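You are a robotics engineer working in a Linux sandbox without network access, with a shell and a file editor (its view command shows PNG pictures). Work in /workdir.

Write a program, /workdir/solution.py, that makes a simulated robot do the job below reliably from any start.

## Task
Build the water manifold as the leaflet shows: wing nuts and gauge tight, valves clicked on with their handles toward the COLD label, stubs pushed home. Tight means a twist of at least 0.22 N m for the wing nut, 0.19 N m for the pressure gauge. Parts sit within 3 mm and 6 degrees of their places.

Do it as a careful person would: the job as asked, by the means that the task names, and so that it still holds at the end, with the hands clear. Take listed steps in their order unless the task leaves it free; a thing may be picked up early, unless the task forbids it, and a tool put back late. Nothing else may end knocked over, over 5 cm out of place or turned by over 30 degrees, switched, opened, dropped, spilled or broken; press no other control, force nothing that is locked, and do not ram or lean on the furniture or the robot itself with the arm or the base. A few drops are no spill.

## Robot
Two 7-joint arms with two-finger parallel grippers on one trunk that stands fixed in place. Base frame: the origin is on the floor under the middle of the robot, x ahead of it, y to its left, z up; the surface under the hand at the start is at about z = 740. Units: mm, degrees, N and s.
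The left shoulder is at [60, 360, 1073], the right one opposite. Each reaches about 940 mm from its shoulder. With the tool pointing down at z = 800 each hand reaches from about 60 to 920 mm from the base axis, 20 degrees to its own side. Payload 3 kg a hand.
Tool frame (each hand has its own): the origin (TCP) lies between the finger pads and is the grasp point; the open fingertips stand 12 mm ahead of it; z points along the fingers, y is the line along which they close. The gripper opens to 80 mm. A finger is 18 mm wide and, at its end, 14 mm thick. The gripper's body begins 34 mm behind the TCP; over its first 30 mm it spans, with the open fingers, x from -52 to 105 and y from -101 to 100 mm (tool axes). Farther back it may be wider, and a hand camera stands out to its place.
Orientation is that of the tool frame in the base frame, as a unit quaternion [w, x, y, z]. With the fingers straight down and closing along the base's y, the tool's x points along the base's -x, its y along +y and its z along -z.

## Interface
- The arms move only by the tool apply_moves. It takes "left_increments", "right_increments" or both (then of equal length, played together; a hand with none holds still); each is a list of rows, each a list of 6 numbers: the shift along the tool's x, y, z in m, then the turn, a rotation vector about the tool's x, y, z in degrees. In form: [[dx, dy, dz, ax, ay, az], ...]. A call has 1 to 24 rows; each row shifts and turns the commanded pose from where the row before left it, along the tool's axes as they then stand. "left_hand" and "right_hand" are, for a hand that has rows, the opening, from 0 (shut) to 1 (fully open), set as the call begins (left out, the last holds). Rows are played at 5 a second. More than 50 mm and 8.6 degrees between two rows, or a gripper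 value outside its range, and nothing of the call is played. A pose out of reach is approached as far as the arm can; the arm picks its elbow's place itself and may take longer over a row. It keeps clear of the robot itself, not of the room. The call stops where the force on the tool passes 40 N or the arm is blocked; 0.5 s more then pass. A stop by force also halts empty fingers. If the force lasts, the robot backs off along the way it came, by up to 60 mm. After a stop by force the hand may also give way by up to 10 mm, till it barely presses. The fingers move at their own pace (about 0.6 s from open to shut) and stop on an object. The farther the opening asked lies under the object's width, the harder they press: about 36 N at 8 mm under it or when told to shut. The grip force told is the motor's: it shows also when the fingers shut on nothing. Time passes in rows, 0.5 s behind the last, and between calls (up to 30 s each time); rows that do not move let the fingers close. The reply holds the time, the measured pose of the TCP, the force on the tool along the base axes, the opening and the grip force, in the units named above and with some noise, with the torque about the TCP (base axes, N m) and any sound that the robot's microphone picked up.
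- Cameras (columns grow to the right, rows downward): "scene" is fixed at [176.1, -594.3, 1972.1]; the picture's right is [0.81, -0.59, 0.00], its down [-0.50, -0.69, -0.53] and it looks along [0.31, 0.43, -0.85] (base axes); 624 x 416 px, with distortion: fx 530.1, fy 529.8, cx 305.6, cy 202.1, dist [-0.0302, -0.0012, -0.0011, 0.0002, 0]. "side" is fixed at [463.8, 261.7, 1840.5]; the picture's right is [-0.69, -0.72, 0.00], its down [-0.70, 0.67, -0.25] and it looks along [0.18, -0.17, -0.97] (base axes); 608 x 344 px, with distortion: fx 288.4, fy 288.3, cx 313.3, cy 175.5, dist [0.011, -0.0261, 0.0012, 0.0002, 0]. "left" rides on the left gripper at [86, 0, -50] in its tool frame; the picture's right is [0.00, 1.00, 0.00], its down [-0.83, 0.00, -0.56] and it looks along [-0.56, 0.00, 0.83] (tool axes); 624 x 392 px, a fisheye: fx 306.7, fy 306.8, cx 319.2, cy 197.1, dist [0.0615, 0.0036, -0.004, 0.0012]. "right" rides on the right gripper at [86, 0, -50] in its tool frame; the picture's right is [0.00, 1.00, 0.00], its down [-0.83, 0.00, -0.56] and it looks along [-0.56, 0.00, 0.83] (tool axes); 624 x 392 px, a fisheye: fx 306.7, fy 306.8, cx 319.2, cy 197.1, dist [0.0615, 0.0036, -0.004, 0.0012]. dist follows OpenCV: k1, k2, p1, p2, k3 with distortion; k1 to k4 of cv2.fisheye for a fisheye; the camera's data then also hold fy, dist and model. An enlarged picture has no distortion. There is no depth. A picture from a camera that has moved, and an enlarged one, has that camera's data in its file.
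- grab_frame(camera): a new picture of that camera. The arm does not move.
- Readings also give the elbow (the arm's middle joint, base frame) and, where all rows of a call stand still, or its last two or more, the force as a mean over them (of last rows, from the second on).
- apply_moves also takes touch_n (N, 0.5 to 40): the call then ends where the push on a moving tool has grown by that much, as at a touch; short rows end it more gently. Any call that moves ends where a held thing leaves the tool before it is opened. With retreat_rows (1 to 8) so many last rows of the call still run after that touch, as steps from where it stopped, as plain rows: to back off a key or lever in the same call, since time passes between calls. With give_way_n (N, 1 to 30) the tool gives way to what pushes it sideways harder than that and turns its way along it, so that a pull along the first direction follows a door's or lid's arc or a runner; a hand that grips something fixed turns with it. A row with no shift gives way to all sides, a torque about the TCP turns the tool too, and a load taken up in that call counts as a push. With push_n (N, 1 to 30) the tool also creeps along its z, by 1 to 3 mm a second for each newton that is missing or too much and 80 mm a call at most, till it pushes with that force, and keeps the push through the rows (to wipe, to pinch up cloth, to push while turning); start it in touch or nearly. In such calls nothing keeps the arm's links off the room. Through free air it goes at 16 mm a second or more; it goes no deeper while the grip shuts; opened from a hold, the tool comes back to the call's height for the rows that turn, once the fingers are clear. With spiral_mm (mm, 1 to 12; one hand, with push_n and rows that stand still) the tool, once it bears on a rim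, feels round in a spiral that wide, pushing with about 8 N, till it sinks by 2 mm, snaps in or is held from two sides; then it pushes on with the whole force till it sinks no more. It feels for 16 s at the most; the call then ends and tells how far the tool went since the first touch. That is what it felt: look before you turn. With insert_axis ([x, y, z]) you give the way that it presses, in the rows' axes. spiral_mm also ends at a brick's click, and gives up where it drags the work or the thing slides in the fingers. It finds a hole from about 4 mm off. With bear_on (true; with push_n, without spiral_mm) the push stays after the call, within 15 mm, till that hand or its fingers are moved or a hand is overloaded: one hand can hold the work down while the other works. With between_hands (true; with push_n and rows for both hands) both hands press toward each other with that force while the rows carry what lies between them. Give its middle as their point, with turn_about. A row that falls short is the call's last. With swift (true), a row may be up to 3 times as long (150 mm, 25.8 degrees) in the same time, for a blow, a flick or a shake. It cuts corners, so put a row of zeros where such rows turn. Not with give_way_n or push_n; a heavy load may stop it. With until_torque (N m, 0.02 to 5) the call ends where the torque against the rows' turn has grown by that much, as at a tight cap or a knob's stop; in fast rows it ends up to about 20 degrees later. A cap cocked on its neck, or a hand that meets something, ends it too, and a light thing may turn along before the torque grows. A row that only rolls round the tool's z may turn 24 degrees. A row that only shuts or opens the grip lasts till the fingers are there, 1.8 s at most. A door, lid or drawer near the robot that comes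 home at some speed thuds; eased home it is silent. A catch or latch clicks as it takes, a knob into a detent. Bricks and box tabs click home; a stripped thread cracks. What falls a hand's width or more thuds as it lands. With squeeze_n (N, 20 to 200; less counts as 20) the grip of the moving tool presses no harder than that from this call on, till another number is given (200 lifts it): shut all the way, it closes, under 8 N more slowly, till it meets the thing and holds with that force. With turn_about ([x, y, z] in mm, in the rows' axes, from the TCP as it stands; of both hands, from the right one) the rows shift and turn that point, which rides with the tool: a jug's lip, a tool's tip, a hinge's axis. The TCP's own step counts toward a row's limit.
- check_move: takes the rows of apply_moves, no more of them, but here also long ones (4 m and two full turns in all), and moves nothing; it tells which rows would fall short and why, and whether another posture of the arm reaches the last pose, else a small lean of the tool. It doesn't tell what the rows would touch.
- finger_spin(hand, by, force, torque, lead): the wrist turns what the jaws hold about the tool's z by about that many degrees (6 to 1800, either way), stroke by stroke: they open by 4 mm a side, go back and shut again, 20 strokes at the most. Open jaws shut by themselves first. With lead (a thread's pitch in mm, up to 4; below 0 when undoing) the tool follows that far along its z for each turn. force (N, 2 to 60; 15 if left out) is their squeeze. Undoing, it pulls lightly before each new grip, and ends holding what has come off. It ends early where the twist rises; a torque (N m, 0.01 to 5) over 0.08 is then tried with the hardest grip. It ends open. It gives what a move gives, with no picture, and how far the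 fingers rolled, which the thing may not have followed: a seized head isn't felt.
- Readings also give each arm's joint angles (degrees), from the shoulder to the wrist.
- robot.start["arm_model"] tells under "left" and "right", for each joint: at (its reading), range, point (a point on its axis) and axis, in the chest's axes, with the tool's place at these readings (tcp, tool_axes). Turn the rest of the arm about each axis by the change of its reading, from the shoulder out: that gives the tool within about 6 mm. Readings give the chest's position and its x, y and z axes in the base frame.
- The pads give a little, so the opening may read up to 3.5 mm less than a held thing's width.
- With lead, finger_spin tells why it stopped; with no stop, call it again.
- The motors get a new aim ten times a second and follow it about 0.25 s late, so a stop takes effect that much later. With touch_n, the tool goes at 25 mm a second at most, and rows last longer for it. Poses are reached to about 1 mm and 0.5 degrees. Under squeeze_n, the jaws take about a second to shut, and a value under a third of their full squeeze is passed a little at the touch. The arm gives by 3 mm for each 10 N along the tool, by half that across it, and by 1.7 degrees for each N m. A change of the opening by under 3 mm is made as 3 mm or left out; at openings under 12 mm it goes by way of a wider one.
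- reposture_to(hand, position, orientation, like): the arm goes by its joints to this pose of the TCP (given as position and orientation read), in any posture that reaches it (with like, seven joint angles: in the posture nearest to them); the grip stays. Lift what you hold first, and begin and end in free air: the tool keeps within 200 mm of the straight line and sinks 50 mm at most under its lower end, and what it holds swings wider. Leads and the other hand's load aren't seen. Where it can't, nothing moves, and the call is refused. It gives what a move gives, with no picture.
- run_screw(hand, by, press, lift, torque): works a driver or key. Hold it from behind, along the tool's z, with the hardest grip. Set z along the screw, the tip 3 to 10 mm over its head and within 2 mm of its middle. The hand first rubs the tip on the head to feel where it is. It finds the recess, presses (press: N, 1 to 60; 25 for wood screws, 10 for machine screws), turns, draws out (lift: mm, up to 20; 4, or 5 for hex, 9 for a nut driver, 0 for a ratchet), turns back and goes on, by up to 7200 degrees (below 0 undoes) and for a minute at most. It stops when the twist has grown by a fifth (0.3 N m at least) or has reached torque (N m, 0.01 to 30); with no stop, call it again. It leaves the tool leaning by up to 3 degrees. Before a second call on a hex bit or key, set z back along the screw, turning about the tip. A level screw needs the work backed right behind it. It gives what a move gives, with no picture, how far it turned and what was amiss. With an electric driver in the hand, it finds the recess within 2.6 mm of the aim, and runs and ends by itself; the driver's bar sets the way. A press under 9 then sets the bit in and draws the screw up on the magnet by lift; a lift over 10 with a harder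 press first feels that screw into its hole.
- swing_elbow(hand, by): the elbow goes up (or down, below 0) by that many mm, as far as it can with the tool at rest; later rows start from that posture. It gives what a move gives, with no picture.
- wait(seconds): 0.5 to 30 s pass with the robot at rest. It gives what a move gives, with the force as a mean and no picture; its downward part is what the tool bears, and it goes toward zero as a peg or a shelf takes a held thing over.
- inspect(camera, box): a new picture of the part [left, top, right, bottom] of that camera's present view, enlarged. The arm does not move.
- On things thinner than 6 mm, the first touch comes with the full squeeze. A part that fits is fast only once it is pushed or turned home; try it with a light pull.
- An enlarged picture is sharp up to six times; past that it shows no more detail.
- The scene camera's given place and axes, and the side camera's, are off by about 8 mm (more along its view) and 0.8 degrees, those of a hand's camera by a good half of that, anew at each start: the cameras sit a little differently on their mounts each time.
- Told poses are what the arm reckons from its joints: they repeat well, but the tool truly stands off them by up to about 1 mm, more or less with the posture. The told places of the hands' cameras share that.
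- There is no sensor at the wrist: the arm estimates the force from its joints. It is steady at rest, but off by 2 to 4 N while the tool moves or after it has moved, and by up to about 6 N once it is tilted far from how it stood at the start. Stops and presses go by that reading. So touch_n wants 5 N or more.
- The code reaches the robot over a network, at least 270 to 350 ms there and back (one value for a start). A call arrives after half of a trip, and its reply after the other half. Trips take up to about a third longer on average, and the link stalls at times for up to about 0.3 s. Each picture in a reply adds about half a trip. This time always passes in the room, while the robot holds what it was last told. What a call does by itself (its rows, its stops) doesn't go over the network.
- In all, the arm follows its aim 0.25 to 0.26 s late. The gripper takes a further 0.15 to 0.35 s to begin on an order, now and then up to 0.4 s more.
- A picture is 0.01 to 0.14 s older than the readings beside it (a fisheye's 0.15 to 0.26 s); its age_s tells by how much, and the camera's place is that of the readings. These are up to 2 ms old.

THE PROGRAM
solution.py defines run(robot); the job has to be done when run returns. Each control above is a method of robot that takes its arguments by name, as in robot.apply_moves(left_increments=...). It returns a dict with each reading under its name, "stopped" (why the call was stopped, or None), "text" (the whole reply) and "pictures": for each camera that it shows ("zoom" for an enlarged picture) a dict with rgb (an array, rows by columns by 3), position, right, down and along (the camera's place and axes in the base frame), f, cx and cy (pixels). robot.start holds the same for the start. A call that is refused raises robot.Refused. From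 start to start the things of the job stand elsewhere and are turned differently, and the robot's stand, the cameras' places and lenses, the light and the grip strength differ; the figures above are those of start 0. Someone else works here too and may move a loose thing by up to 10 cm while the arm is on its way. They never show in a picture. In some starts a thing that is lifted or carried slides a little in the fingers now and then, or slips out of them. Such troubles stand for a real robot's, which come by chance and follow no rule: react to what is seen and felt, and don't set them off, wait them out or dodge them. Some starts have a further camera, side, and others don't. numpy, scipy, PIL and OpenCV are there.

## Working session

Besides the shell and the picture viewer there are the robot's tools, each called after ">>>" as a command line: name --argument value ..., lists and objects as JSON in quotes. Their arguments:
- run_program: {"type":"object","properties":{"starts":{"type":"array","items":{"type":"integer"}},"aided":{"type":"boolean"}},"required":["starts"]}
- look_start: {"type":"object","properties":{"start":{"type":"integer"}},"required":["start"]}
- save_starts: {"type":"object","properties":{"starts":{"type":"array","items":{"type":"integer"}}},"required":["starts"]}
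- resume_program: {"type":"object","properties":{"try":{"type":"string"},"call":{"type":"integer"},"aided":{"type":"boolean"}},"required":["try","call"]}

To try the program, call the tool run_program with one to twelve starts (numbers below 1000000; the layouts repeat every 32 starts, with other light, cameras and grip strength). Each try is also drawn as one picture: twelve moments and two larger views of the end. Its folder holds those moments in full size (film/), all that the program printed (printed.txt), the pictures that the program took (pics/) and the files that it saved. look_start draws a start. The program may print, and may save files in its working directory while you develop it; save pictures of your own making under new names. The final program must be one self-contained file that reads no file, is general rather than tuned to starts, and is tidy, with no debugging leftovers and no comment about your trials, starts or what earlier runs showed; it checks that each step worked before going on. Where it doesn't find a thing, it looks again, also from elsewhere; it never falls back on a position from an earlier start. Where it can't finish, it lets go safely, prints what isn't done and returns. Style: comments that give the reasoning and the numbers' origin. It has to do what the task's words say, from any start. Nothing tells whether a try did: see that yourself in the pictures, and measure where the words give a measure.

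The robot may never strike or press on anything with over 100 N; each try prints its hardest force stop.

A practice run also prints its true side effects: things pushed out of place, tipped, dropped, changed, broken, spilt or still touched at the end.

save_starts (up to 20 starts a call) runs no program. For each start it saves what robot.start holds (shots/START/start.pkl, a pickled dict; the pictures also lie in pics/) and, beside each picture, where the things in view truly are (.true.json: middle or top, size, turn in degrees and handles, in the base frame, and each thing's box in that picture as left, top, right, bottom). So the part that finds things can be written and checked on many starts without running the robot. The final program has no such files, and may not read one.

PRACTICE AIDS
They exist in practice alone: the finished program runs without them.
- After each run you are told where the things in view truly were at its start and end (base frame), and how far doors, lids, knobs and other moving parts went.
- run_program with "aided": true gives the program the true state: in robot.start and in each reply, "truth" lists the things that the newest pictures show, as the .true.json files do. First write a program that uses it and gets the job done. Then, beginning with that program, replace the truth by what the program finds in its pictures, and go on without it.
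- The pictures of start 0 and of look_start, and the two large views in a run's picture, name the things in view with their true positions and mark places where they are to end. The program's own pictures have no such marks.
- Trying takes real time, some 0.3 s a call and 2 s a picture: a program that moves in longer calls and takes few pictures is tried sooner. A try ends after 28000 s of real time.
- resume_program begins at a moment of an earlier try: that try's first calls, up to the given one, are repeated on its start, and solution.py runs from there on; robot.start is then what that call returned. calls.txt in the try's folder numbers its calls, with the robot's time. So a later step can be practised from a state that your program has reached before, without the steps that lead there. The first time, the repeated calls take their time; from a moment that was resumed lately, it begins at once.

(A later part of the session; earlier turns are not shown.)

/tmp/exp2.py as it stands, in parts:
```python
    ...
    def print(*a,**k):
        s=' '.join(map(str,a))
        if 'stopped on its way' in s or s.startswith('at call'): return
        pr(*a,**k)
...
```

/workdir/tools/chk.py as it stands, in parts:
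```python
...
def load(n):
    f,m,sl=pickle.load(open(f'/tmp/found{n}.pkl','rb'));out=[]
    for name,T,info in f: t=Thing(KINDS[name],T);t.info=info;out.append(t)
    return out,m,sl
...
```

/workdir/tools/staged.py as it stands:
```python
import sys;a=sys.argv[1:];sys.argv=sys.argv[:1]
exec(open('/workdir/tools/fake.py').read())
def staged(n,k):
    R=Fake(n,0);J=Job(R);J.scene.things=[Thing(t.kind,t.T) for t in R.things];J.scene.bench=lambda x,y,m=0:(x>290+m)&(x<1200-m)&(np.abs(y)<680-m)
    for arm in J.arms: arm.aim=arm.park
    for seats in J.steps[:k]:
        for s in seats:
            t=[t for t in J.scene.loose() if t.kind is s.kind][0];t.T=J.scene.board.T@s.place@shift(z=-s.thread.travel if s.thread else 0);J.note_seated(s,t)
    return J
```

>>> run_program --starts '[225,226,227,230,232,233,234,242,244,253]'

```text
start 225: the program ran to its end; ended at 1479 s after 636 calls; force stops 0; side effects: none; picture: runs/040_start225/film.png
truly, at the start (base frame, mm): manifold backboard middle [579.0, -61.0, 775.0], turned -92.0 degrees; cold manifold middle [733.0, -39.0, 761.0], turned -85.0 degrees; pipe stub middle [724.0, -313.0, 793.0], turned -93.0 degrees; pipe stub middle [719.0, -405.0, 793.0], turned -93.0 degrees; pipe stub middle [716.0, -451.0, 793.0], turned -93.0 degrees; hot manifold middle [793.0, -29.0, 761.0], turned -88.0 degrees; pipe stub middle [721.0, -359.0, 793.0], turned -93.0 degrees; pipe stub middle [714.0, -496.0, 793.0], turned -93.0 degrees; clamp strap middle [819.0, -288.0, 748.0], turned 20.0 degrees; clamp strap middle [519.0, -559.0, 748.0], turned 162.0 degrees; shutoff valve middle [524.0, 418.0, 751.0], turned -44.0 degrees; shutoff valve middle [463.0, 212.0, 751.0], turned 21.0 degrees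; shutoff valve middle [487.0, 310.0, 751.0], turned 32.0 degrees; shutoff valve middle [592.0, 396.0, 754.0], turned 110.0 degrees; shutoff valve middle [650.0, 384.0, 751.0], turned -63.0 degrees; wing nut middle [527.0, -283.0, 749.0], turned 124.0 degrees
truly, at the end (base frame, mm): manifold backboard middle [579.0, -61.0, 775.0], turned -92.0 degrees; cold manifold middle [537.0, -72.0, 785.0], turned -92.0 degrees; pipe stub middle [539.0, 15.0, 873.0], turned -64.0 degrees; pipe stub middle [538.0, -34.0, 873.0], turned -54.0 degrees; pipe stub middle [536.0, -84.0, 873.0], turned -60.0 degrees; hot manifold middle [621.0, -74.0, 785.0], turned -92.0 degrees; pipe stub middle [622.0, -13.0, 873.0], turned -66.0 degrees; pipe stub middle [619.0, -113.0, 873.0], turned -52.0 degrees; clamp strap middle [576.0, -183.0, 789.0], turned 88.0 degrees; clamp strap middle [583.0, 60.0, 789.0], turned -91.0 degrees; shutoff valve middle [530.0, -84.0, 820.0], turned -92.0 degrees; shutoff valve middle [533.0, 15.0, 820.0], turned -92.0 degrees; shutoff valve middle [532.0, -34.0, 820.0], turned -92.0 degrees; shutoff valve middle [614.0, -112.0, 820.0], turned -92.0 degrees; shutoff valve middle [617.0, -12.0, 820.0], turned -91.0 degrees; wing nut middle [583.0, 61.0, 808.0], turned -170.0 degrees
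Setback: the blue valve has swung in the fingers

start 226: the program ran to its end; ended at 1648 s after 723 calls; force stops 1, the hardest at 40 N; side effects: none; picture: runs/040_start226/film.png
truly, at the start (base frame, mm): manifold backboard middle [593.0, 152.0, 775.0], turned -93.0 degrees; cold manifold middle [725.0, 210.0, 761.0], turned -91.0 degrees; pipe stub middle [695.0, -78.0, 793.0], turned -90.0 degrees; pipe stub middle [695.0, -170.0, 793.0], turned -90.0 degrees; pipe stub middle [695.0, -216.0, 793.0], turned -90.0 degrees; hot manifold middle [841.0, 167.0, 761.0], turned -86.0 degrees; pipe stub middle [695.0, -124.0, 793.0], turned -90.0 degrees; pipe stub middle [695.0, -262.0, 793.0], turned -90.0 degrees; clamp strap middle [816.0, -100.0, 748.0], turned -38.0 degrees; clamp strap middle [457.0, -113.0, 748.0], turned 11.0 degrees; shutoff valve middle [750.0, 465.0, 751.0], turned -112.0 degrees; shutoff valve middle [482.0, 420.0, 751.0], turned 100.0 degrees; shutoff valve middle [735.0, 520.0, 751.0], turned 86.0 degrees; shutoff valve middle [446.0, 343.0, 751.0], turned -42.0 degrees; shutoff valve middle [598.0, 403.0, 761.0], turned 55.0 degrees; wing nut middle [570.0, -125.0, 749.0], turned -140.0 degrees
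truly, at the end (base frame, mm): manifold backboard middle [593.0, 151.0, 775.0], turned -93.0 degrees; cold manifold middle [550.0, 141.0, 785.0], turned -93.0 degrees; pipe stub middle [555.0, 228.0, 873.0], turned -71.0 degrees; pipe stub middle [552.0, 178.0, 873.0], turned -63.0 degrees; pipe stub middle [550.0, 127.0, 873.0], turned -54.0 degrees; hot manifold middle [635.0, 136.0, 785.0], turned -93.0 degrees; pipe stub middle [638.0, 198.0, 873.0], turned -73.0 degrees; pipe stub middle [633.0, 98.0, 873.0], turned -58.0 degrees; clamp strap middle [587.0, 29.0, 789.0], turned -93.0 degrees; clamp strap middle [601.0, 272.0, 789.0], turned 86.0 degrees; shutoff valve middle [547.0, 178.0, 820.0], turned -92.0 degrees; shutoff valve middle [550.0, 228.0, 820.0], turned -93.0 degrees; shutoff valve middle [544.0, 128.0, 820.0], turned -93.0 degrees; shutoff valve middle [627.0, 99.0, 820.0], turned -93.0 degrees; shutoff valve middle [632.0, 198.0, 820.0], turned -93.0 degrees; wing nut middle [600.0, 273.0, 808.0], turned -81.0 degrees
Setback: the left hand was stopped on its way
Setback: the left hand was stopped on its way

start 227: the program ran to its end; ended at 1579 s after 683 calls; force stops 0; side effects: none; picture: runs/040_start227/film.png
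truly, at the start (base frame, mm): manifold backboard middle [476.0, -1.0, 775.0], turned -178.0 degrees; cold manifold middle [693.0, 78.0, 761.0], turned -92.0 degrees; pipe stub middle [683.0, -227.0, 793.0], turned -86.0 degrees; pipe stub middle [691.0, -319.0, 793.0], turned -86.0 degrees; pipe stub middle [694.0, -365.0, 793.0], turned -86.0 degrees; hot manifold middle [780.0, 14.0, 761.0], turned -100.0 degrees; pipe stub middle [687.0, -273.0, 793.0], turned -86.0 degrees; pipe stub middle [698.0, -410.0, 793.0], turned -86.0 degrees; clamp strap middle [800.0, -296.0, 748.0], turned 26.0 degrees; clamp strap middle [587.0, -476.0, 748.0], turned -76.0 degrees; shutoff valve middle [550.0, 207.0, 756.0], turned -96.0 degrees; shutoff valve middle [671.0, 482.0, 751.0], turned 173.0 degrees; shutoff valve middle [463.0, 193.0, 751.0], turned -20.0 degrees; shutoff valve middle [520.0, 536.0, 751.0], turned -45.0 degrees; shutoff valve middle [586.0, 429.0, 761.0], turned -77.0 degrees; wing nut middle [604.0, -196.0, 749.0], turned -178.0 degrees
truly, at the end (base frame, mm): manifold backboard middle [477.0, 1.0, 775.0], turned -178.0 degrees; cold manifold middle [463.0, 42.0, 785.0], turned -178.0 degrees; pipe stub middle [550.0, 45.0, 873.0], turned -64.0 degrees; pipe stub middle [500.0, 42.0, 873.0], turned -65.0 degrees; pipe stub middle [450.0, 41.0, 873.0], turned -64.0 degrees; hot manifold middle [467.0, -41.0, 785.0], turned -178.0 degrees; pipe stub middle [530.0, -40.0, 873.0], turned -65.0 degrees; pipe stub middle [429.0, -43.0, 873.0], turned -43.0 degrees; clamp strap middle [599.0, 6.0, 789.0], turned 2.0 degrees; clamp strap middle [355.0, -3.0, 789.0], turned 2.0 degrees; shutoff valve middle [450.0, 47.0, 820.0], turned -179.0 degrees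; shutoff valve middle [550.0, 51.0, 820.0], turned -178.0 degrees; shutoff valve middle [500.0, 49.0, 820.0], turned -178.0 degrees; shutoff valve middle [429.0, -37.0, 820.0], turned -179.0 degrees; shutoff valve middle [529.0, -34.0, 820.0], turned -177.0 degrees; wing nut middle [599.0, 5.0, 808.0], turned 145.0 degrees
Setback: the left hand was stopped on its way
Setback: the left hand was stopped on its way

start 230: the program ran to its end; ended at 1407 s after 584 calls; force stops 1, the hardest at 40 N; side effects: none; picture: runs/040_start230/film.png
truly, at the start (base frame, mm): manifold backboard middle [646.0, -16.0, 775.0], turned -95.0 degrees; cold manifold middle [795.0, 4.0, 761.0], turned -89.0 degrees; pipe stub middle [739.0, -271.0, 793.0], turned -91.0 degrees; pipe stub middle [737.0, -363.0, 793.0], turned -91.0 degrees; pipe stub middle [737.0, -409.0, 793.0], turned -91.0 degrees; hot manifold middle [866.0, -96.0, 761.0], turned -98.0 degrees; pipe stub middle [738.0, -317.0, 793.0], turned -91.0 degrees; pipe stub middle [736.0, -455.0, 793.0], turned -91.0 degrees; clamp strap middle [506.0, -417.0, 748.0], turned -87.0 degrees; clamp strap middle [486.0, -227.0, 748.0], turned 172.0 degrees; shutoff valve middle [608.0, 434.0, 757.0], turned 36.0 degrees; shutoff valve middle [491.0, 16.0, 751.0], turned 99.0 degrees; shutoff valve middle [651.0, 202.0, 758.0], turned -81.0 degrees; shutoff valve middle [502.0, 355.0, 751.0], turned -93.0 degrees; shutoff valve middle [769.0, 398.0, 751.0], turned 79.0 degrees; wing nut middle [595.0, -237.0, 749.0], turned -88.0 degrees
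truly, at the end (base frame, mm): manifold backboard middle [645.0, -18.0, 775.0], turned -95.0 degrees; cold manifold middle [602.0, -26.0, 785.0], turned -95.0 degrees; pipe stub middle [610.0, 60.0, 873.0], turned -61.0 degrees; pipe stub middle [605.0, 10.0, 873.0], turned -62.0 degrees; pipe stub middle [601.0, -40.0, 873.0], turned -58.0 degrees; hot manifold middle [686.0, -33.0, 785.0], turned -95.0 degrees; pipe stub middle [692.0, 28.0, 873.0], turned -70.0 degrees; pipe stub middle [683.0, -72.0, 873.0], turned -55.0 degrees; clamp strap middle [634.0, -139.0, 789.0], turned -95.0 degrees; clamp strap middle [656.0, 103.0, 789.0], turned -95.0 degrees; shutoff valve middle [595.0, -39.0, 820.0], turned -97.0 degrees; shutoff valve middle [604.0, 61.0, 820.0], turned -94.0 degrees; shutoff valve middle [600.0, 11.0, 820.0], turned -93.0 degrees; shutoff valve middle [686.0, 29.0, 820.0], turned -95.0 degrees; shutoff valve middle [677.0, -71.0, 820.0], turned -94.0 degrees; wing nut middle [656.0, 103.0, 808.0], turned -110.0 degrees

start 232: the program ran to its end; ended at 998 s after 415 calls; force stops 0; side effects: none; picture: runs/040_start232/film.png
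truly, at the start (base frame, mm): manifold backboard middle [409.0, 0.0, 775.0], turned 90.0 degrees; cold manifold middle [728.0, 11.0, 761.0], turned -84.0 degrees; pipe stub middle [634.0, -99.0, 793.0], turned -102.0 degrees; pipe stub middle [615.0, -189.0, 793.0], turned -102.0 degrees; pipe stub middle [605.0, -234.0, 793.0], turned -102.0 degrees; hot manifold middle [806.0, 51.0, 761.0], turned -92.0 degrees; pipe stub middle [624.0, -144.0, 793.0], turned -102.0 degrees; pipe stub middle [595.0, -279.0, 793.0], turned -102.0 degrees; clamp strap middle [453.0, -329.0, 748.0], turned 3.0 degrees; clamp strap middle [729.0, -371.0, 748.0], turned 4.0 degrees; shutoff valve middle [380.0, 237.0, 756.0], turned -128.0 degrees; shutoff valve middle [690.0, 431.0, 751.0], turned 24.0 degrees; shutoff valve middle [375.0, 423.0, 755.0], turned 147.0 degrees; shutoff valve middle [468.0, 447.0, 757.0], turned 32.0 degrees; shutoff valve middle [618.0, 168.0, 751.0], turned 55.0 degrees; wing nut middle [899.0, -117.0, 749.0], turned -39.0 degrees
truly, at the end (base frame, mm): manifold backboard middle [410.0, 0.0, 775.0], turned 90.0 degrees; cold manifold middle [452.0, 11.0, 785.0], turned 90.0 degrees; pipe stub middle [634.0, -99.0, 793.0], turned -102.0 degrees; pipe stub middle [615.0, -189.0, 793.0], turned -102.0 degrees; pipe stub middle [605.0, -234.0, 793.0], turned -102.0 degrees; hot manifold middle [368.0, 11.0, 785.0], turned 90.0 degrees; pipe stub middle [624.0, -144.0, 793.0], turned -102.0 degrees; pipe stub middle [595.0, -279.0, 793.0], turned -102.0 degrees; clamp strap middle [410.0, -122.0, 789.0], turned 90.0 degrees; clamp strap middle [409.0, 121.0, 789.0], turned 90.0 degrees; shutoff valve middle [380.0, 237.0, 756.0], turned -128.0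 degrees; shutoff valve middle [690.0, 431.0, 751.0], turned 24.0 degrees; shutoff valve middle [375.0, 423.0, 755.0], turned 147.0 degrees; shutoff valve middle [468.0, 447.0, 757.0], turned 32.0 degrees; shutoff valve middle [618.0, 168.0, 751.0], turned 55.0 degrees; wing nut middle [918.0, -96.0, 749.0], turned 78.0 degrees
Setback: no way to bring the wing nut at the inlet end
Setback: no way to bring the wing nut at the inlet end
Setback: no way to bring the wing nut at the inlet end
Setback: no way to bring the wing nut at the inlet end
Setback: no way to bring the wing nut at the inlet end
Setback: no way to bring the wing nut at the inlet end
Setback: no way to bring the wing nut at the inlet end
Setback: no way to bring the wing nut at the inlet end
Setback: no way to bring the wing nut at the inlet end
Not done: wing nut at the inlet end, gauge, cold valve 1, cold valve 2, cold valve 3, hot valve 1, hot valve 2, cold stub 1, cold stub 2, cold stub 3, hot stub 1, hot stub 2

start 233: the program ran to its end; ended at 1366 s after 581 calls; force stops 0; side effects: none; picture: runs/040_start233/film.png
truly, at the start (base frame, mm): manifold backboard middle [446.0, 69.0, 775.0], turned -144.0 degrees; cold manifold middle [713.0, 48.0, 761.0], turned 107.0 degrees; pipe stub middle [697.0, -147.0, 793.0], turned -91.0 degrees; pipe stub middle [695.0, -239.0, 793.0], turned -91.0 degrees; pipe stub middle [694.0, -285.0, 793.0], turned -91.0 degrees; hot manifold middle [814.0, -50.0, 761.0], turned -91.0 degrees; pipe stub middle [696.0, -193.0, 793.0], turned -91.0 degrees; pipe stub middle [693.0, -331.0, 793.0], turned -91.0 degrees; clamp strap middle [599.0, -237.0, 748.0], turned 10.0 degrees; clamp strap middle [497.0, -251.0, 748.0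], turned -84.0 degrees; shutoff valve middle [473.0, 514.0, 751.0], turned -7.0 degrees; shutoff valve middle [652.0, 327.0, 757.0], turned -2.0 degrees; shutoff valve middle [545.0, 531.0, 751.0], turned -110.0 degrees; shutoff valve middle [678.0, 268.0, 751.0], turned -160.0 degrees; shutoff valve middle [649.0, 469.0, 755.0], turned 36.0 degrees; wing nut middle [497.0, -397.0, 749.0], turned 176.0 degrees
truly, at the end (base frame, mm): manifold backboard middle [441.0, 66.0, 775.0], turned -144.0 degrees; cold manifold middle [406.0, 93.0, 785.0], turned -144.0 degrees; pipe stub middle [477.0, 144.0, 873.0], turned -59.0 degrees; pipe stub middle [436.0, 114.0, 873.0], turned -58.0 degrees; pipe stub middle [396.0, 85.0, 873.0], turned -46.0 degrees; hot manifold middle [456.0, 25.0, 785.0], turned -144.0 degrees; pipe stub middle [506.0, 60.0, 873.0], turned -70.0 degrees; pipe stub middle [425.0, 2.0, 873.0], turned -44.0 degrees; clamp strap middle [343.0, -4.0, 789.0], turned 36.0 degrees; clamp strap middle [540.0, 138.0, 789.0], turned 36.0 degrees; shutoff valve middle [433.0, 119.0, 820.0], turned -144.0 degrees; shutoff valve middle [474.0, 148.0, 820.0], turned -145.0 degrees; shutoff valve middle [392.0, 90.0, 820.0], turned -144.0 degrees; shutoff valve middle [421.0, 7.0, 820.0], turned -144.0 degrees; shutoff valve middle [502.0, 65.0, 820.0], turned -144.0 degrees; wing nut middle [540.0, 137.0, 808.0], turned -180.0 degrees

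start 234: the program ran to its end; ended at 1647 s after 684 calls; force stops 0; side effects: none; picture: runs/040_start234/film.png
truly, at the start (base frame, mm): manifold backboard middle [600.0, 0.0, 775.0], turned -90.0 degrees; cold manifold middle [747.0, -12.0, 761.0], turned -91.0 degrees; pipe stub middle [617.0, -221.0, 793.0], turned -71.0 degrees; pipe stub middle [647.0, -308.0, 793.0], turned -71.0 degrees; pipe stub middle [662.0, -351.0, 793.0], turned -71.0 degrees; hot manifold middle [829.0, 5.0, 761.0], turned -100.0 degrees; pipe stub middle [632.0, -264.0, 793.0], turned -71.0 degrees; pipe stub middle [676.0, -395.0, 793.0], turned -71.0 degrees; clamp strap middle [475.0, -46.0, 748.0], turned -4.0 degrees; clamp strap middle [492.0, -412.0, 748.0], turned 70.0 degrees; shutoff valve middle [498.0, 365.0, 753.0], turned -137.0 degrees; shutoff valve middle [573.0, 299.0, 761.0], turned -75.0 degrees; shutoff valve middle [752.0, 363.0, 751.0], turned 55.0 degrees; shutoff valve middle [437.0, 98.0, 751.0], turned -179.0 degrees; shutoff valve middle [476.0, 438.0, 751.0], turned -58.0 degrees; wing nut middle [391.0, -317.0, 749.0], turned 28.0 degrees
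truly, at the end (base frame, mm): manifold backboard middle [600.0, -1.0, 775.0], turned -90.0 degrees; cold manifold middle [558.0, -12.0, 785.0], turned -90.0 degrees; pipe stub middle [559.0, 76.0, 873.0], turned -48.0 degrees; pipe stub middle [558.0, 25.0, 873.0], turned -42.0 degrees; pipe stub middle [559.0, -25.0, 873.0], turned -37.0 degrees; hot manifold middle [642.0, -12.0, 785.0], turned -90.0 degrees; pipe stub middle [642.0, 50.0, 873.0], turned -47.0 degrees; pipe stub middle [644.0, -48.0, 873.0], turned -36.0 degrees; clamp strap middle [600.0, -123.0, 789.0], turned -90.0 degrees; clamp strap middle [600.0, 122.0, 789.0], turned 90.0 degrees; shutoff valve middle [553.0, -25.0, 820.0], turned -89.0 degrees; shutoff valve middle [552.0, 75.0, 820.0], turned -89.0 degrees; shutoff valve middle [552.0, 25.0, 820.0], turned -89.0 degrees; shutoff valve middle [636.0, 50.0, 820.0], turned -90.0 degrees; shutoff valve middle [637.0, -50.0, 820.0], turned -89.0 degrees; wing nut middle [600.0, 121.0, 808.0], turned -153.0 degrees

start 242: the program ran to its end; ended at 1525 s after 663 calls; force stops 0; side effects: none; picture: runs/040_start242/film.png
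truly, at the start (base frame, mm): manifold backboard middle [582.0, -64.0, 775.0], turned -98.0 degrees; cold manifold middle [793.0, -21.0, 761.0], turned -87.0 degrees; pipe stub middle [764.0, -267.0, 793.0], turned -87.0 degrees; pipe stub middle [768.0, -359.0, 793.0], turned -87.0 degrees; pipe stub middle [771.0, -405.0, 793.0], turned -87.0 degrees; hot manifold middle [857.0, -9.0, 761.0], turned -93.0 degrees; pipe stub middle [766.0, -313.0, 793.0], turned -87.0 degrees; pipe stub middle [773.0, -450.0, 793.0], turned -87.0 degrees; clamp strap middle [729.0, -48.0, 748.0], turned 167.0 degrees; clamp strap middle [895.0, -324.0, 748.0], turned -171.0 degrees; shutoff valve middle [605.0, 384.0, 763.0], turned 60.0 degrees; shutoff valve middle [734.0, 356.0, 751.0], turned 159.0 degrees; shutoff valve middle [851.0, 220.0, 751.0], turned 146.0 degrees; shutoff valve middle [563.0, 271.0, 753.0], turned -26.0 degrees; shutoff valve middle [677.0, 428.0, 751.0], turned 83.0 degrees; wing nut middle [672.0, -455.0, 749.0], turned 113.0 degrees
truly, at the end (base frame, mm): manifold backboard middle [582.0, -63.0, 775.0], turned -98.0 degrees; cold manifold middle [539.0, -69.0, 785.0], turned -98.0 degrees; pipe stub middle [551.0, 16.0, 873.0], turned -59.0 degrees; pipe stub middle [544.0, -33.0, 873.0], turned -52.0 degrees; pipe stub middle [538.0, -83.0, 873.0], turned -56.0 degrees; hot manifold middle [622.0, -80.0, 785.0], turned -98.0 degrees; pipe stub middle [631.0, -20.0, 873.0], turned -61.0 degrees; pipe stub middle [617.0, -118.0, 873.0], turned -63.0 degrees; clamp strap middle [599.0, 57.0, 789.0], turned 82.0 degrees; clamp strap middle [566.0, -183.0, 789.0], turned -98.0 degrees; shutoff valve middle [532.0, -82.0, 820.0], turned -99.0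 degrees; shutoff valve middle [545.0, 18.0, 820.0], turned -98.0 degrees; shutoff valve middle [539.0, -32.0, 820.0], turned -97.0 degrees; shutoff valve middle [625.0, -18.0, 820.0], turned -98.0 degrees; shutoff valve middle [611.0, -117.0, 820.0], turned -97.0 degrees; wing nut middle [566.0, -184.0, 808.0], turned 97.0 degrees
Setback: the fingers met something at the strap

start 244: the program ran to its end; ended at 1941 s after 831 calls; force stops 0; side effects: none; picture: runs/040_start244/film.png
truly, at the start (base frame, mm): manifold backboard middle [490.0, -24.0, 775.0], turned -33.0 degrees; cold manifold middle [728.0, 16.0, 761.0], turned -89.0 degrees; pipe stub middle [774.0, -193.0, 793.0], turned -73.0 degrees; pipe stub middle [801.0, -281.0, 793.0], turned -73.0 degrees; pipe stub middle [814.0, -325.0, 793.0], turned -73.0 degrees; hot manifold middle [838.0, 93.0, 761.0], turned -96.0 degrees; pipe stub middle [787.0, -237.0, 793.0], turned -73.0 degrees; pipe stub middle [828.0, -369.0, 793.0], turned -73.0 degrees; clamp strap middle [638.0, -499.0, 748.0], turned 52.0 degrees; clamp strap middle [532.0, -426.0, 748.0], turned 23.0 degrees; shutoff valve middle [506.0, 425.0, 753.0], turned 115.0 degrees; shutoff valve middle [574.0, 418.0, 751.0], turned 3.0 degrees; shutoff valve middle [462.0, 296.0, 763.0], turned 139.0 degrees; shutoff valve middle [663.0, 324.0, 751.0], turned 89.0 degrees; shutoff valve middle [393.0, 347.0, 751.0], turned -128.0 degrees; wing nut middle [884.0, -448.0, 749.0], turned -52.0 degrees
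truly, at the end (base frame, mm): manifold backboard middle [491.0, -24.0, 775.0], turned -33.0 degrees; cold manifold middle [479.0, -66.0, 785.0], turned -33.0 degrees; pipe stub middle [407.0, -18.0, 873.0], turned -35.0 degrees; pipe stub middle [448.0, -45.0, 873.0], turned -39.0 degrees; pipe stub middle [490.0, -73.0, 873.0], turned -46.0 degrees; hot manifold middle [525.0, 5.0, 785.0], turned -33.0 degrees; pipe stub middle [473.0, 38.0, 873.0], turned -42.0 degrees; pipe stub middle [556.0, -16.0, 873.0], turned -51.0 degrees; clamp strap middle [594.0, -91.0, 789.0], turned 147.0 degrees; clamp strap middle [390.0, 43.0, 789.0], turned 147.0 degrees; shutoff valve middle [487.0, -78.0, 820.0], turned -32.0 degrees; shutoff valve middle [445.0, -50.0, 820.0], turned -33.0 degrees; shutoff valve middle [403.0, -23.0, 820.0], turned -33.0 degrees; shutoff valve middle [470.0, 33.0, 820.0], turned -33.0 degrees; shutoff valve middle [553.0, -21.0, 820.0], turned -32.0 degrees; wing nut middle [389.0, 43.0, 808.0], turned -113.0 degrees
Setback: the left hand was stopped on its way
Setback: the fingers did not get the wing nut
Setback: the left hand was stopped on its way

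start 253: the program ran to its end; ended at 1284 s after 550 calls; force stops 0; side effects: none; picture: runs/040_start253/film.png
truly, at the start (base frame, mm): manifold backboard middle [651.0, -85.0, 775.0], turned -89.0 degrees; cold manifold middle [783.0, -87.0, 761.0], turned -89.0 degrees; pipe stub middle [756.0, -324.0, 793.0], turned -91.0 degrees; pipe stub middle [755.0, -416.0, 793.0], turned -91.0 degrees; pipe stub middle [754.0, -462.0, 793.0], turned -91.0 degrees; hot manifold middle [861.0, -68.0, 761.0], turned -101.0 degrees; pipe stub middle [755.0, -370.0, 793.0], turned -91.0 degrees; pipe stub middle [753.0, -508.0, 793.0], turned -91.0 degrees; clamp strap middle [376.0, -370.0, 748.0], turned -99.0 degrees; clamp strap middle [643.0, -374.0, 748.0], turned 165.0 degrees; shutoff valve middle [527.0, 90.0, 751.0], turned 5.0 degrees; shutoff valve middle [496.0, -144.0, 751.0], turned 120.0 degrees; shutoff valve middle [658.0, 326.0, 760.0], turned 54.0 degrees; shutoff valve middle [784.0, 257.0, 751.0], turned -9.0 degrees; shutoff valve middle [715.0, 274.0, 751.0], turned 159.0 degrees; wing nut middle [648.0, -617.0, 749.0], turned -47.0 degrees
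truly, at the end (base frame, mm): manifold backboard middle [651.0, -86.0, 775.0], turned -89.0 degrees; cold manifold middle [608.0, -98.0, 785.0], turned -89.0 degrees; pipe stub middle [607.0, -11.0, 873.0], turned -65.0 degrees; pipe stub middle [608.0, -61.0, 873.0], turned -63.0 degrees; pipe stub middle [609.0, -111.0, 873.0], turned -55.0 degrees; hot manifold middle [693.0, -97.0, 785.0], turned -89.0 degrees; pipe stub middle [691.0, -35.0, 873.0], turned -59.0 degrees; pipe stub middle [693.0, -135.0, 873.0], turned -57.0 degrees; clamp strap middle [652.0, -208.0, 789.0], turned -89.0 degrees; clamp strap middle [648.0, 37.0, 789.0], turned -89.0 degrees; shutoff valve middle [603.0, -111.0, 820.0], turned -89.0 degrees; shutoff valve middle [602.0, -61.0, 820.0], turned -90.0 degrees; shutoff valve middle [601.0, -11.0, 820.0], turned -89.0 degrees; shutoff valve middle [688.0, -135.0, 820.0], turned -90.0 degrees; shutoff valve middle [686.0, -35.0, 820.0], turned -88.0 degrees; wing nut middle [649.0, 36.0, 808.0], turned 149.0 degrees
```

```bash
cd /workdir; ls runs/040_start232/pics | grep png | wc -l; awk '{printf "%s:%s:%s ", $1,$2,substr($4,1,3)} NR==260{exit}' runs/040_start232/calls.txt | fold -w 220 | tail -n +4; cat > /tmp/v4.py <<'EOF'
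import glob,json,numpy as np
fs=sorted(glob.glob('/workdir/runs/040_start232/pics/*_zoom.json'),key=lambda f:int(f.split('/')[-1].split('_')[0]))
for f in fs[25:75]:
    p=json.load(open(f));pos=np.array(p['position']);al=np.array(p['along']);hit=pos+al*(745-pos[2])/al[2]
    print(f.split('/')[-1][:3],pos.round(),hit.round()[:2],round(p['f']))
EOF
python3 /tmp/v4.py
```

```text
132
0.5:ins 56:157.0:app 57:158.3:app 58:160.6:rep 59:164.1:app 60:164.4:ins 61:170.1:app 62:171.9:app 63:175.8:app 64:176.1:ins 65:176.7:ins 66:179.6:app 67:179.9:ins 68:184.2:app 69:186.5:app 70:188.4:app 71:188.7:ins 72:1
93.1:app 73:193.4:ins 74:199.1:app 75:200.6:app 76:206.0:app 77:206.4:ins 78:207.0:ins 79:209.9:app 80:210.2:ins 81:214.5:app 82:216.2:app 83:218.1:app 84:218.4:ins 85:224.8:app 86:228.2:app 87:228.6:ins 88:233.9:app 89:
235.8:app 90:241.5:app 91:244.1:app 92:244.4:ins 93:245.0:ins 94:247.8:app 95:248.2:ins 96:251.1:app 97:258.7:app 98:260.2:app 99:262.1:app 100:262.5:ins 101:267.3:app 102:267.6:ins 103:269.6:app 104:272.8:app 105:274.6:
app 106:275.8:app 107:278.0:app 108:280.8:app 109:282.7:app 110:285.1:app 111:287.2:app 112:289.9:app 113:291.7:app 114:294.4:app 115:296.2:app 116:298.9:app 117:300.6:app 118:303.6:app 119:305.2:app 120:307.8:app 121:30
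9.6:app 122:312.4:app 123:313.8:app 124:316.4:app 125:318.3:app 126:321.0:app 127:323.1:app 128:325.8:app 129:327.4:app 130:330.7:app 131:332.2:app 132:334.8:app 133:336.5:app 134:339.2:app 135:340.6:app 136:343.2:app 13
7:344.9:app 138:347.5:app 139:349.4:app 140:352.0:app 141:354.0:app 142:356.6:app 143:358.6:app 144:361.2:app 145:363.1:app 146:365.8:app 147:367.2:app 148:369.8:app 149:371.6:app 150:375.7:app 151:377.1:app 152:379.8:ap
p 153:381.5:app 154:387.2:app 155:388.3:app 156:389.4:app 157:390.4:app 158:391.4:app 159:392.5:app 160:393.6:app 161:394.6:app 162:395.6:app 163:396.6:app 164:397.7:app 165:398.8:app 166:399.8:app 167:401.4:app 168:404.
0:app 169:405.7:app 170:407.0:app 171:408.1:app 172:409.1:app 173:410.1:app 174:411.2:app 175:412.3:app 176:413.4:app 177:414.5:app 178:416.2:app 179:417.9:app 180:418.4:ins 181:424.0:app 182:424.4:ins 183:434.5:app 184:
436.4:app 185:439.7:app 186:441.5:app 187:446.8:app 188:449.1:app 189:449.4:ins 190:452.4:app 191:452.7:ins 192:455.4:app 193:455.7:ins 194:458.6:app 195:458.9:ins 196:462.7:app 197:463.1:ins 198:468.0:app 199:470.1:app 
200:470.4:ins 201:473.4:app 202:473.7:ins 203:476.5:app 204:476.8:ins 205:479.7:app 206:480.1:ins 207:483.8:app 208:484.1:ins 209:499.4:app 210:500.7:app 211:505.5:app 212:506.9:rep 213:508.8:app 214:509.2:ins 215:511.7:
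app 216:512.0:ins 217:514.3:app 218:514.6:ins 219:517.3:app 220:517.7:ins 221:521.5:app 222:521.9:ins 223:525.8:app 224:527.3:rep 225:529.2:app 226:529.5:ins 227:532.1:app 228:532.4:ins 229:534.8:app 230:535.2:ins 231:53
7.9:app 232:538.3:ins 233:542.0:app 234:542.4:ins 235:556.3:app 236:557.5:app 237:561.2:app 238:563.3:app 239:563.7:ins 240:567.0:app 241:567.4:ins 242:570.5:app 243:570.8:ins 244:574.1:app 245:574.4:ins 246:578.3:app 24
7:578.7:ins 248:584.6:app 249:586.1:rep 250:587.9:app 251:588.3:ins 252:591.6:app 253:592.0:ins 254:595.1:app 255:595.4:ins 256:598.7:app 257:599.0:ins 258:602.9:app 259:603.3:ins 260:618.2:app 093 [ 737. -456.  879.] [ 730. -366.] 490
098 [496. 120. 902.] [390. 123.] 383
099 [496. 120. 902.] [390. 122.] 383
101 [497. 122. 873.] [409. 122.] 383
106 [496. 122. 900.] [391. 123.] 383
109 [ 830. -245.  929.] [ 840. -212.] 931
115 [ 463. -214.  831.] [227. 192.] 599
116 [ 463. -214.  831.] [229. 189.] 383
119 [ 463. -213.  811.] [292.  79.] 539
125 [ 464. -213.  843.] [182. 268.] 439
127 [ 336. -166.  915.] [ 436. -108.] 534
213 [ 446. -201.  909.] [400. -99.] 539
215 [ 804. -171.  945.] [1160.   37.] 1108
223 [ 448.  420. 1174.] [481. 421.] 383
225 [ 505.  118. 1131.] [620. 268.] 383
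227 [ 610.  110. 1148.] [758. 109.] 383
230 [ 425.  201. 1149.] [500.  73.] 383
232 [ 804.  497. 1152.] [719. 392.] 383
235 [ 447. -420. 1174.] [ 477. -420.] 383
237 [ 502. -118. 1131.] [ 620. -267.] 383
239 [ 610. -110. 1148.] [ 758. -112.] 383
241 [ 426. -201. 1148.] [499. -71.] 383
244 [ 801. -499. 1154.] [ 719. -392.] 383
250 [ 487.  529. 1172.] [521. 530.] 383
253 [ 511.  261. 1131.] [657. 378.] 383
255 [ 650.  220. 1150.] [800. 221.] 383
257 [ 432.  285. 1147.] [538. 180.] 383
259 [ 767.  636. 1154.] [758. 504.] 383
263 [ 488. -530. 1174.] [ 521. -528.] 383
265 [ 509. -261. 1129.] [ 654. -378.] 383
267 [ 650. -220. 1148.] [ 799. -221.] 383
269 [ 432. -284. 1148.] [ 539. -181.] 383
272 [ 769. -636. 1154.] [ 761. -501.] 383
277 [ 469.  480. 1173.] [499. 481.] 383
279 [ 575.  150. 1131.] [640. 329.] 383
281 [ 629.  170. 1148.] [779. 170.] 383
284 [ 494.  278. 1148.] [520. 131.] 383
286 [ 875.  473. 1151.] [740. 450.] 383
290 [ 467. -480. 1173.] [ 499. -482.] 383
292 [ 574. -149. 1130.] [ 637. -328.] 383
294 [ 630. -170. 1148.] [ 779. -171.] 383
296 [ 494. -279. 1147.] [ 522. -131.] 383
299 [ 874. -472. 1153.] [ 739. -449.] 383
305 [ 449.  419. 1173.] [478. 422.] 383
307 [ 502.  119. 1132.] [619. 269.] 383
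310 [ 610.  110. 1148.] [758. 109.] 383
312 [ 425.  200. 1148.] [499.  70.] 383
314 [ 803.  497. 1154.] [720. 392.] 383
318 [ 448. -419. 1173.] [ 482. -418.] 383
320 [ 503. -118. 1129.] [ 618. -269.] 383
```

```bash
cd /workdir && cat > /tmp/v5.py <<'EOF'
import glob,json,numpy as np,cv2
d='/workdir/runs/040_start232/pics/'
fs=sorted(glob.glob(d+'*_zoom.json'),key=lambda f:int(f.split('/')[-1].split('_')[0]))
def cr(f,P,r=70):
    p=json.load(open(f));im=cv2.imread(f[:-4]+'png');R=np.array([p['right'],p['down'],p['along']]);l=R@(np.array(P)-p['position']);uv=p['f']*l[:2]/l[2]+[p['cx'],p['cy']];k=400/(2*r*p['f']/l[2])
    o=cv2.warpAffine(im,np.array([[k,0,200-k*uv[0]],[0,k,200-k*uv[1]]]),(400,400),flags=cv2.INTER_CUBIC);cv2.putText(o,f.split('/')[-1][:3],(4,16),0,.6,(255,255,255),2);return o
P=[908,-106,748]
ims=[cr(fs[7],P),cv2.resize(cv2.imread(d+'215_zoom.png'),(400,400)),cr(d+'239_zoom.json',P),cr(d+'267_zoom.json',P),cr(d+'294_zoom.json',P),cv2.resize(cv2.imread(d+'239_zoom.png'),(400,400))]
cv2.imwrite('/workdir/v/a.png',np.vstack([np.hstack(ims[:3]),np.hstack(ims[3:])]))
EOF
python3 /tmp/v5.py; ls runs/040_start232/film; grep -l "DRAG\|== drag" runs/*/log.txt; cat tools/plan.py | head -60
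```

```text
00_0s.png
01_29s.png
02_102s.png
03_129s.png
04_170s.png
05_218s.png
06_312s.png
07_389s.png
08_484s.png
09_603s.png
10_868s.png
11_998s.png
runs/031_start72/log.txt
runs/031_start74/log.txt
runs/031_start93/log.txt
runs/032_start72/log.txt
runs/035_start132/log.txt
runs/035_start135/log.txt
runs/036_start45/log.txt
runs/036_start51/log.txt
runs/036_start54/log.txt
exec(open('/workdir/tools/staged.py').read())
for n in map(int,a):
    J=staged(n,0);log=[];t0=time.time();worst=0;ok='OK';rng=np.random.default_rng(n+100*int(os.environ.get('MOVE',0)))
    if os.environ.get('MOVE'):
        R=Fake(n,int(os.environ['MOVE']));R.things=J.scene.things
        for t in J.scene.loose():
            if t.kind not in STUB.values() and levelled(t) is not None and abs(t.kind.grounded(t.T,TABLE)[2,3]-t.T[2,3])<3: R.scatter(t,shift(*t.middle)@turn('z',rng.uniform(-30,30))@shift(*-t.middle)@t.T,30)
    def done(m):
        log.append('%s%s%d/%d%s'%(m.arm.name[0],m.thing.kind.name.split()[-1][0],round(lean_of(m.pick)),round(lean_of(m.end@m.hold)),('' if m.seat else '*')+'S'*bool(abs(m.opening-m.width-10)>.1 and abs(m.opening-m.width-28)>.1)+'V'*bool(m.width==14)+'T'*(not m.seat and any(np.allclose(m.end[2,:3],r.T[2,:3]) for r in m.thing.kind.puts[len(m.thing.kind.rests):]))))
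        for arm in J.arms: arm.aim=arm.park
        m.arm.aim=shift(z=70)@m.end@m.hold;m.thing.T=m.end
        if not m.seat:
            t=m.thing;t.put(m.end@m.roll)
        if not m.seat: m.thing.places.append(m.thing.middle);m.thing.budge(np.r_[rng.normal(0,1.5,2),0,0,0,rng.normal(0,.04)])
        if m.seat:
            J.note_seated(m.seat,m.thing);m.seat.fast=True
            if m.seat.thread: J.over_seat(m.seat,m.seat.thread.height,range(-105,121,15),m.seat.thread.clear);m.thing.T=shift(z=-m.seat.thread.travel)@m.end
            if m.seat.push: J.over_seat(m.seat,m.thing.shape.corners[:,2].max()+12,[0],0)
            if m.seat.handle: [J.over_seat(m.seat,54,sg*np.linspace(-4,18,4),34) for sg in (1,-1)]
    def drag(arm,t,tool,o,step): assert step is not None,"LIFT";log.append('DRAG%s%s%d/%d/o%d'%(arm.name[0],t.kind.name.split()[-1][0],norm(step[:3,3]),round(lean_of(tool)),o));t.T=step@t.T
    J.pick=lambda p,m:J.scene.failed.append(m.pick) or m;J.insert=J.set_down=done;J.drag=drag;J.carry=lambda p,m:m
    try:
        for k,seats in enumerate(J.steps):
            for _ in range(25):
                t1=time.time();go=J.advance(seats);worst=max(worst,time.time()-t1)
                if not go: break
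            else: raise Setback('loop')
    except Setback as e:
        ok='FAIL %s'%e;pickle.dump(([(t.kind.name,t.T,t in J.scene.loose()) for t in J.scene.things],k),open(f'/tmp/stuck{n}.pkl','wb'))
    print(n,ok,'moves %d cpu %.0f worst %.1f'%(len(log),time.time()-t0,worst),' '.join(log),flush=True)
```

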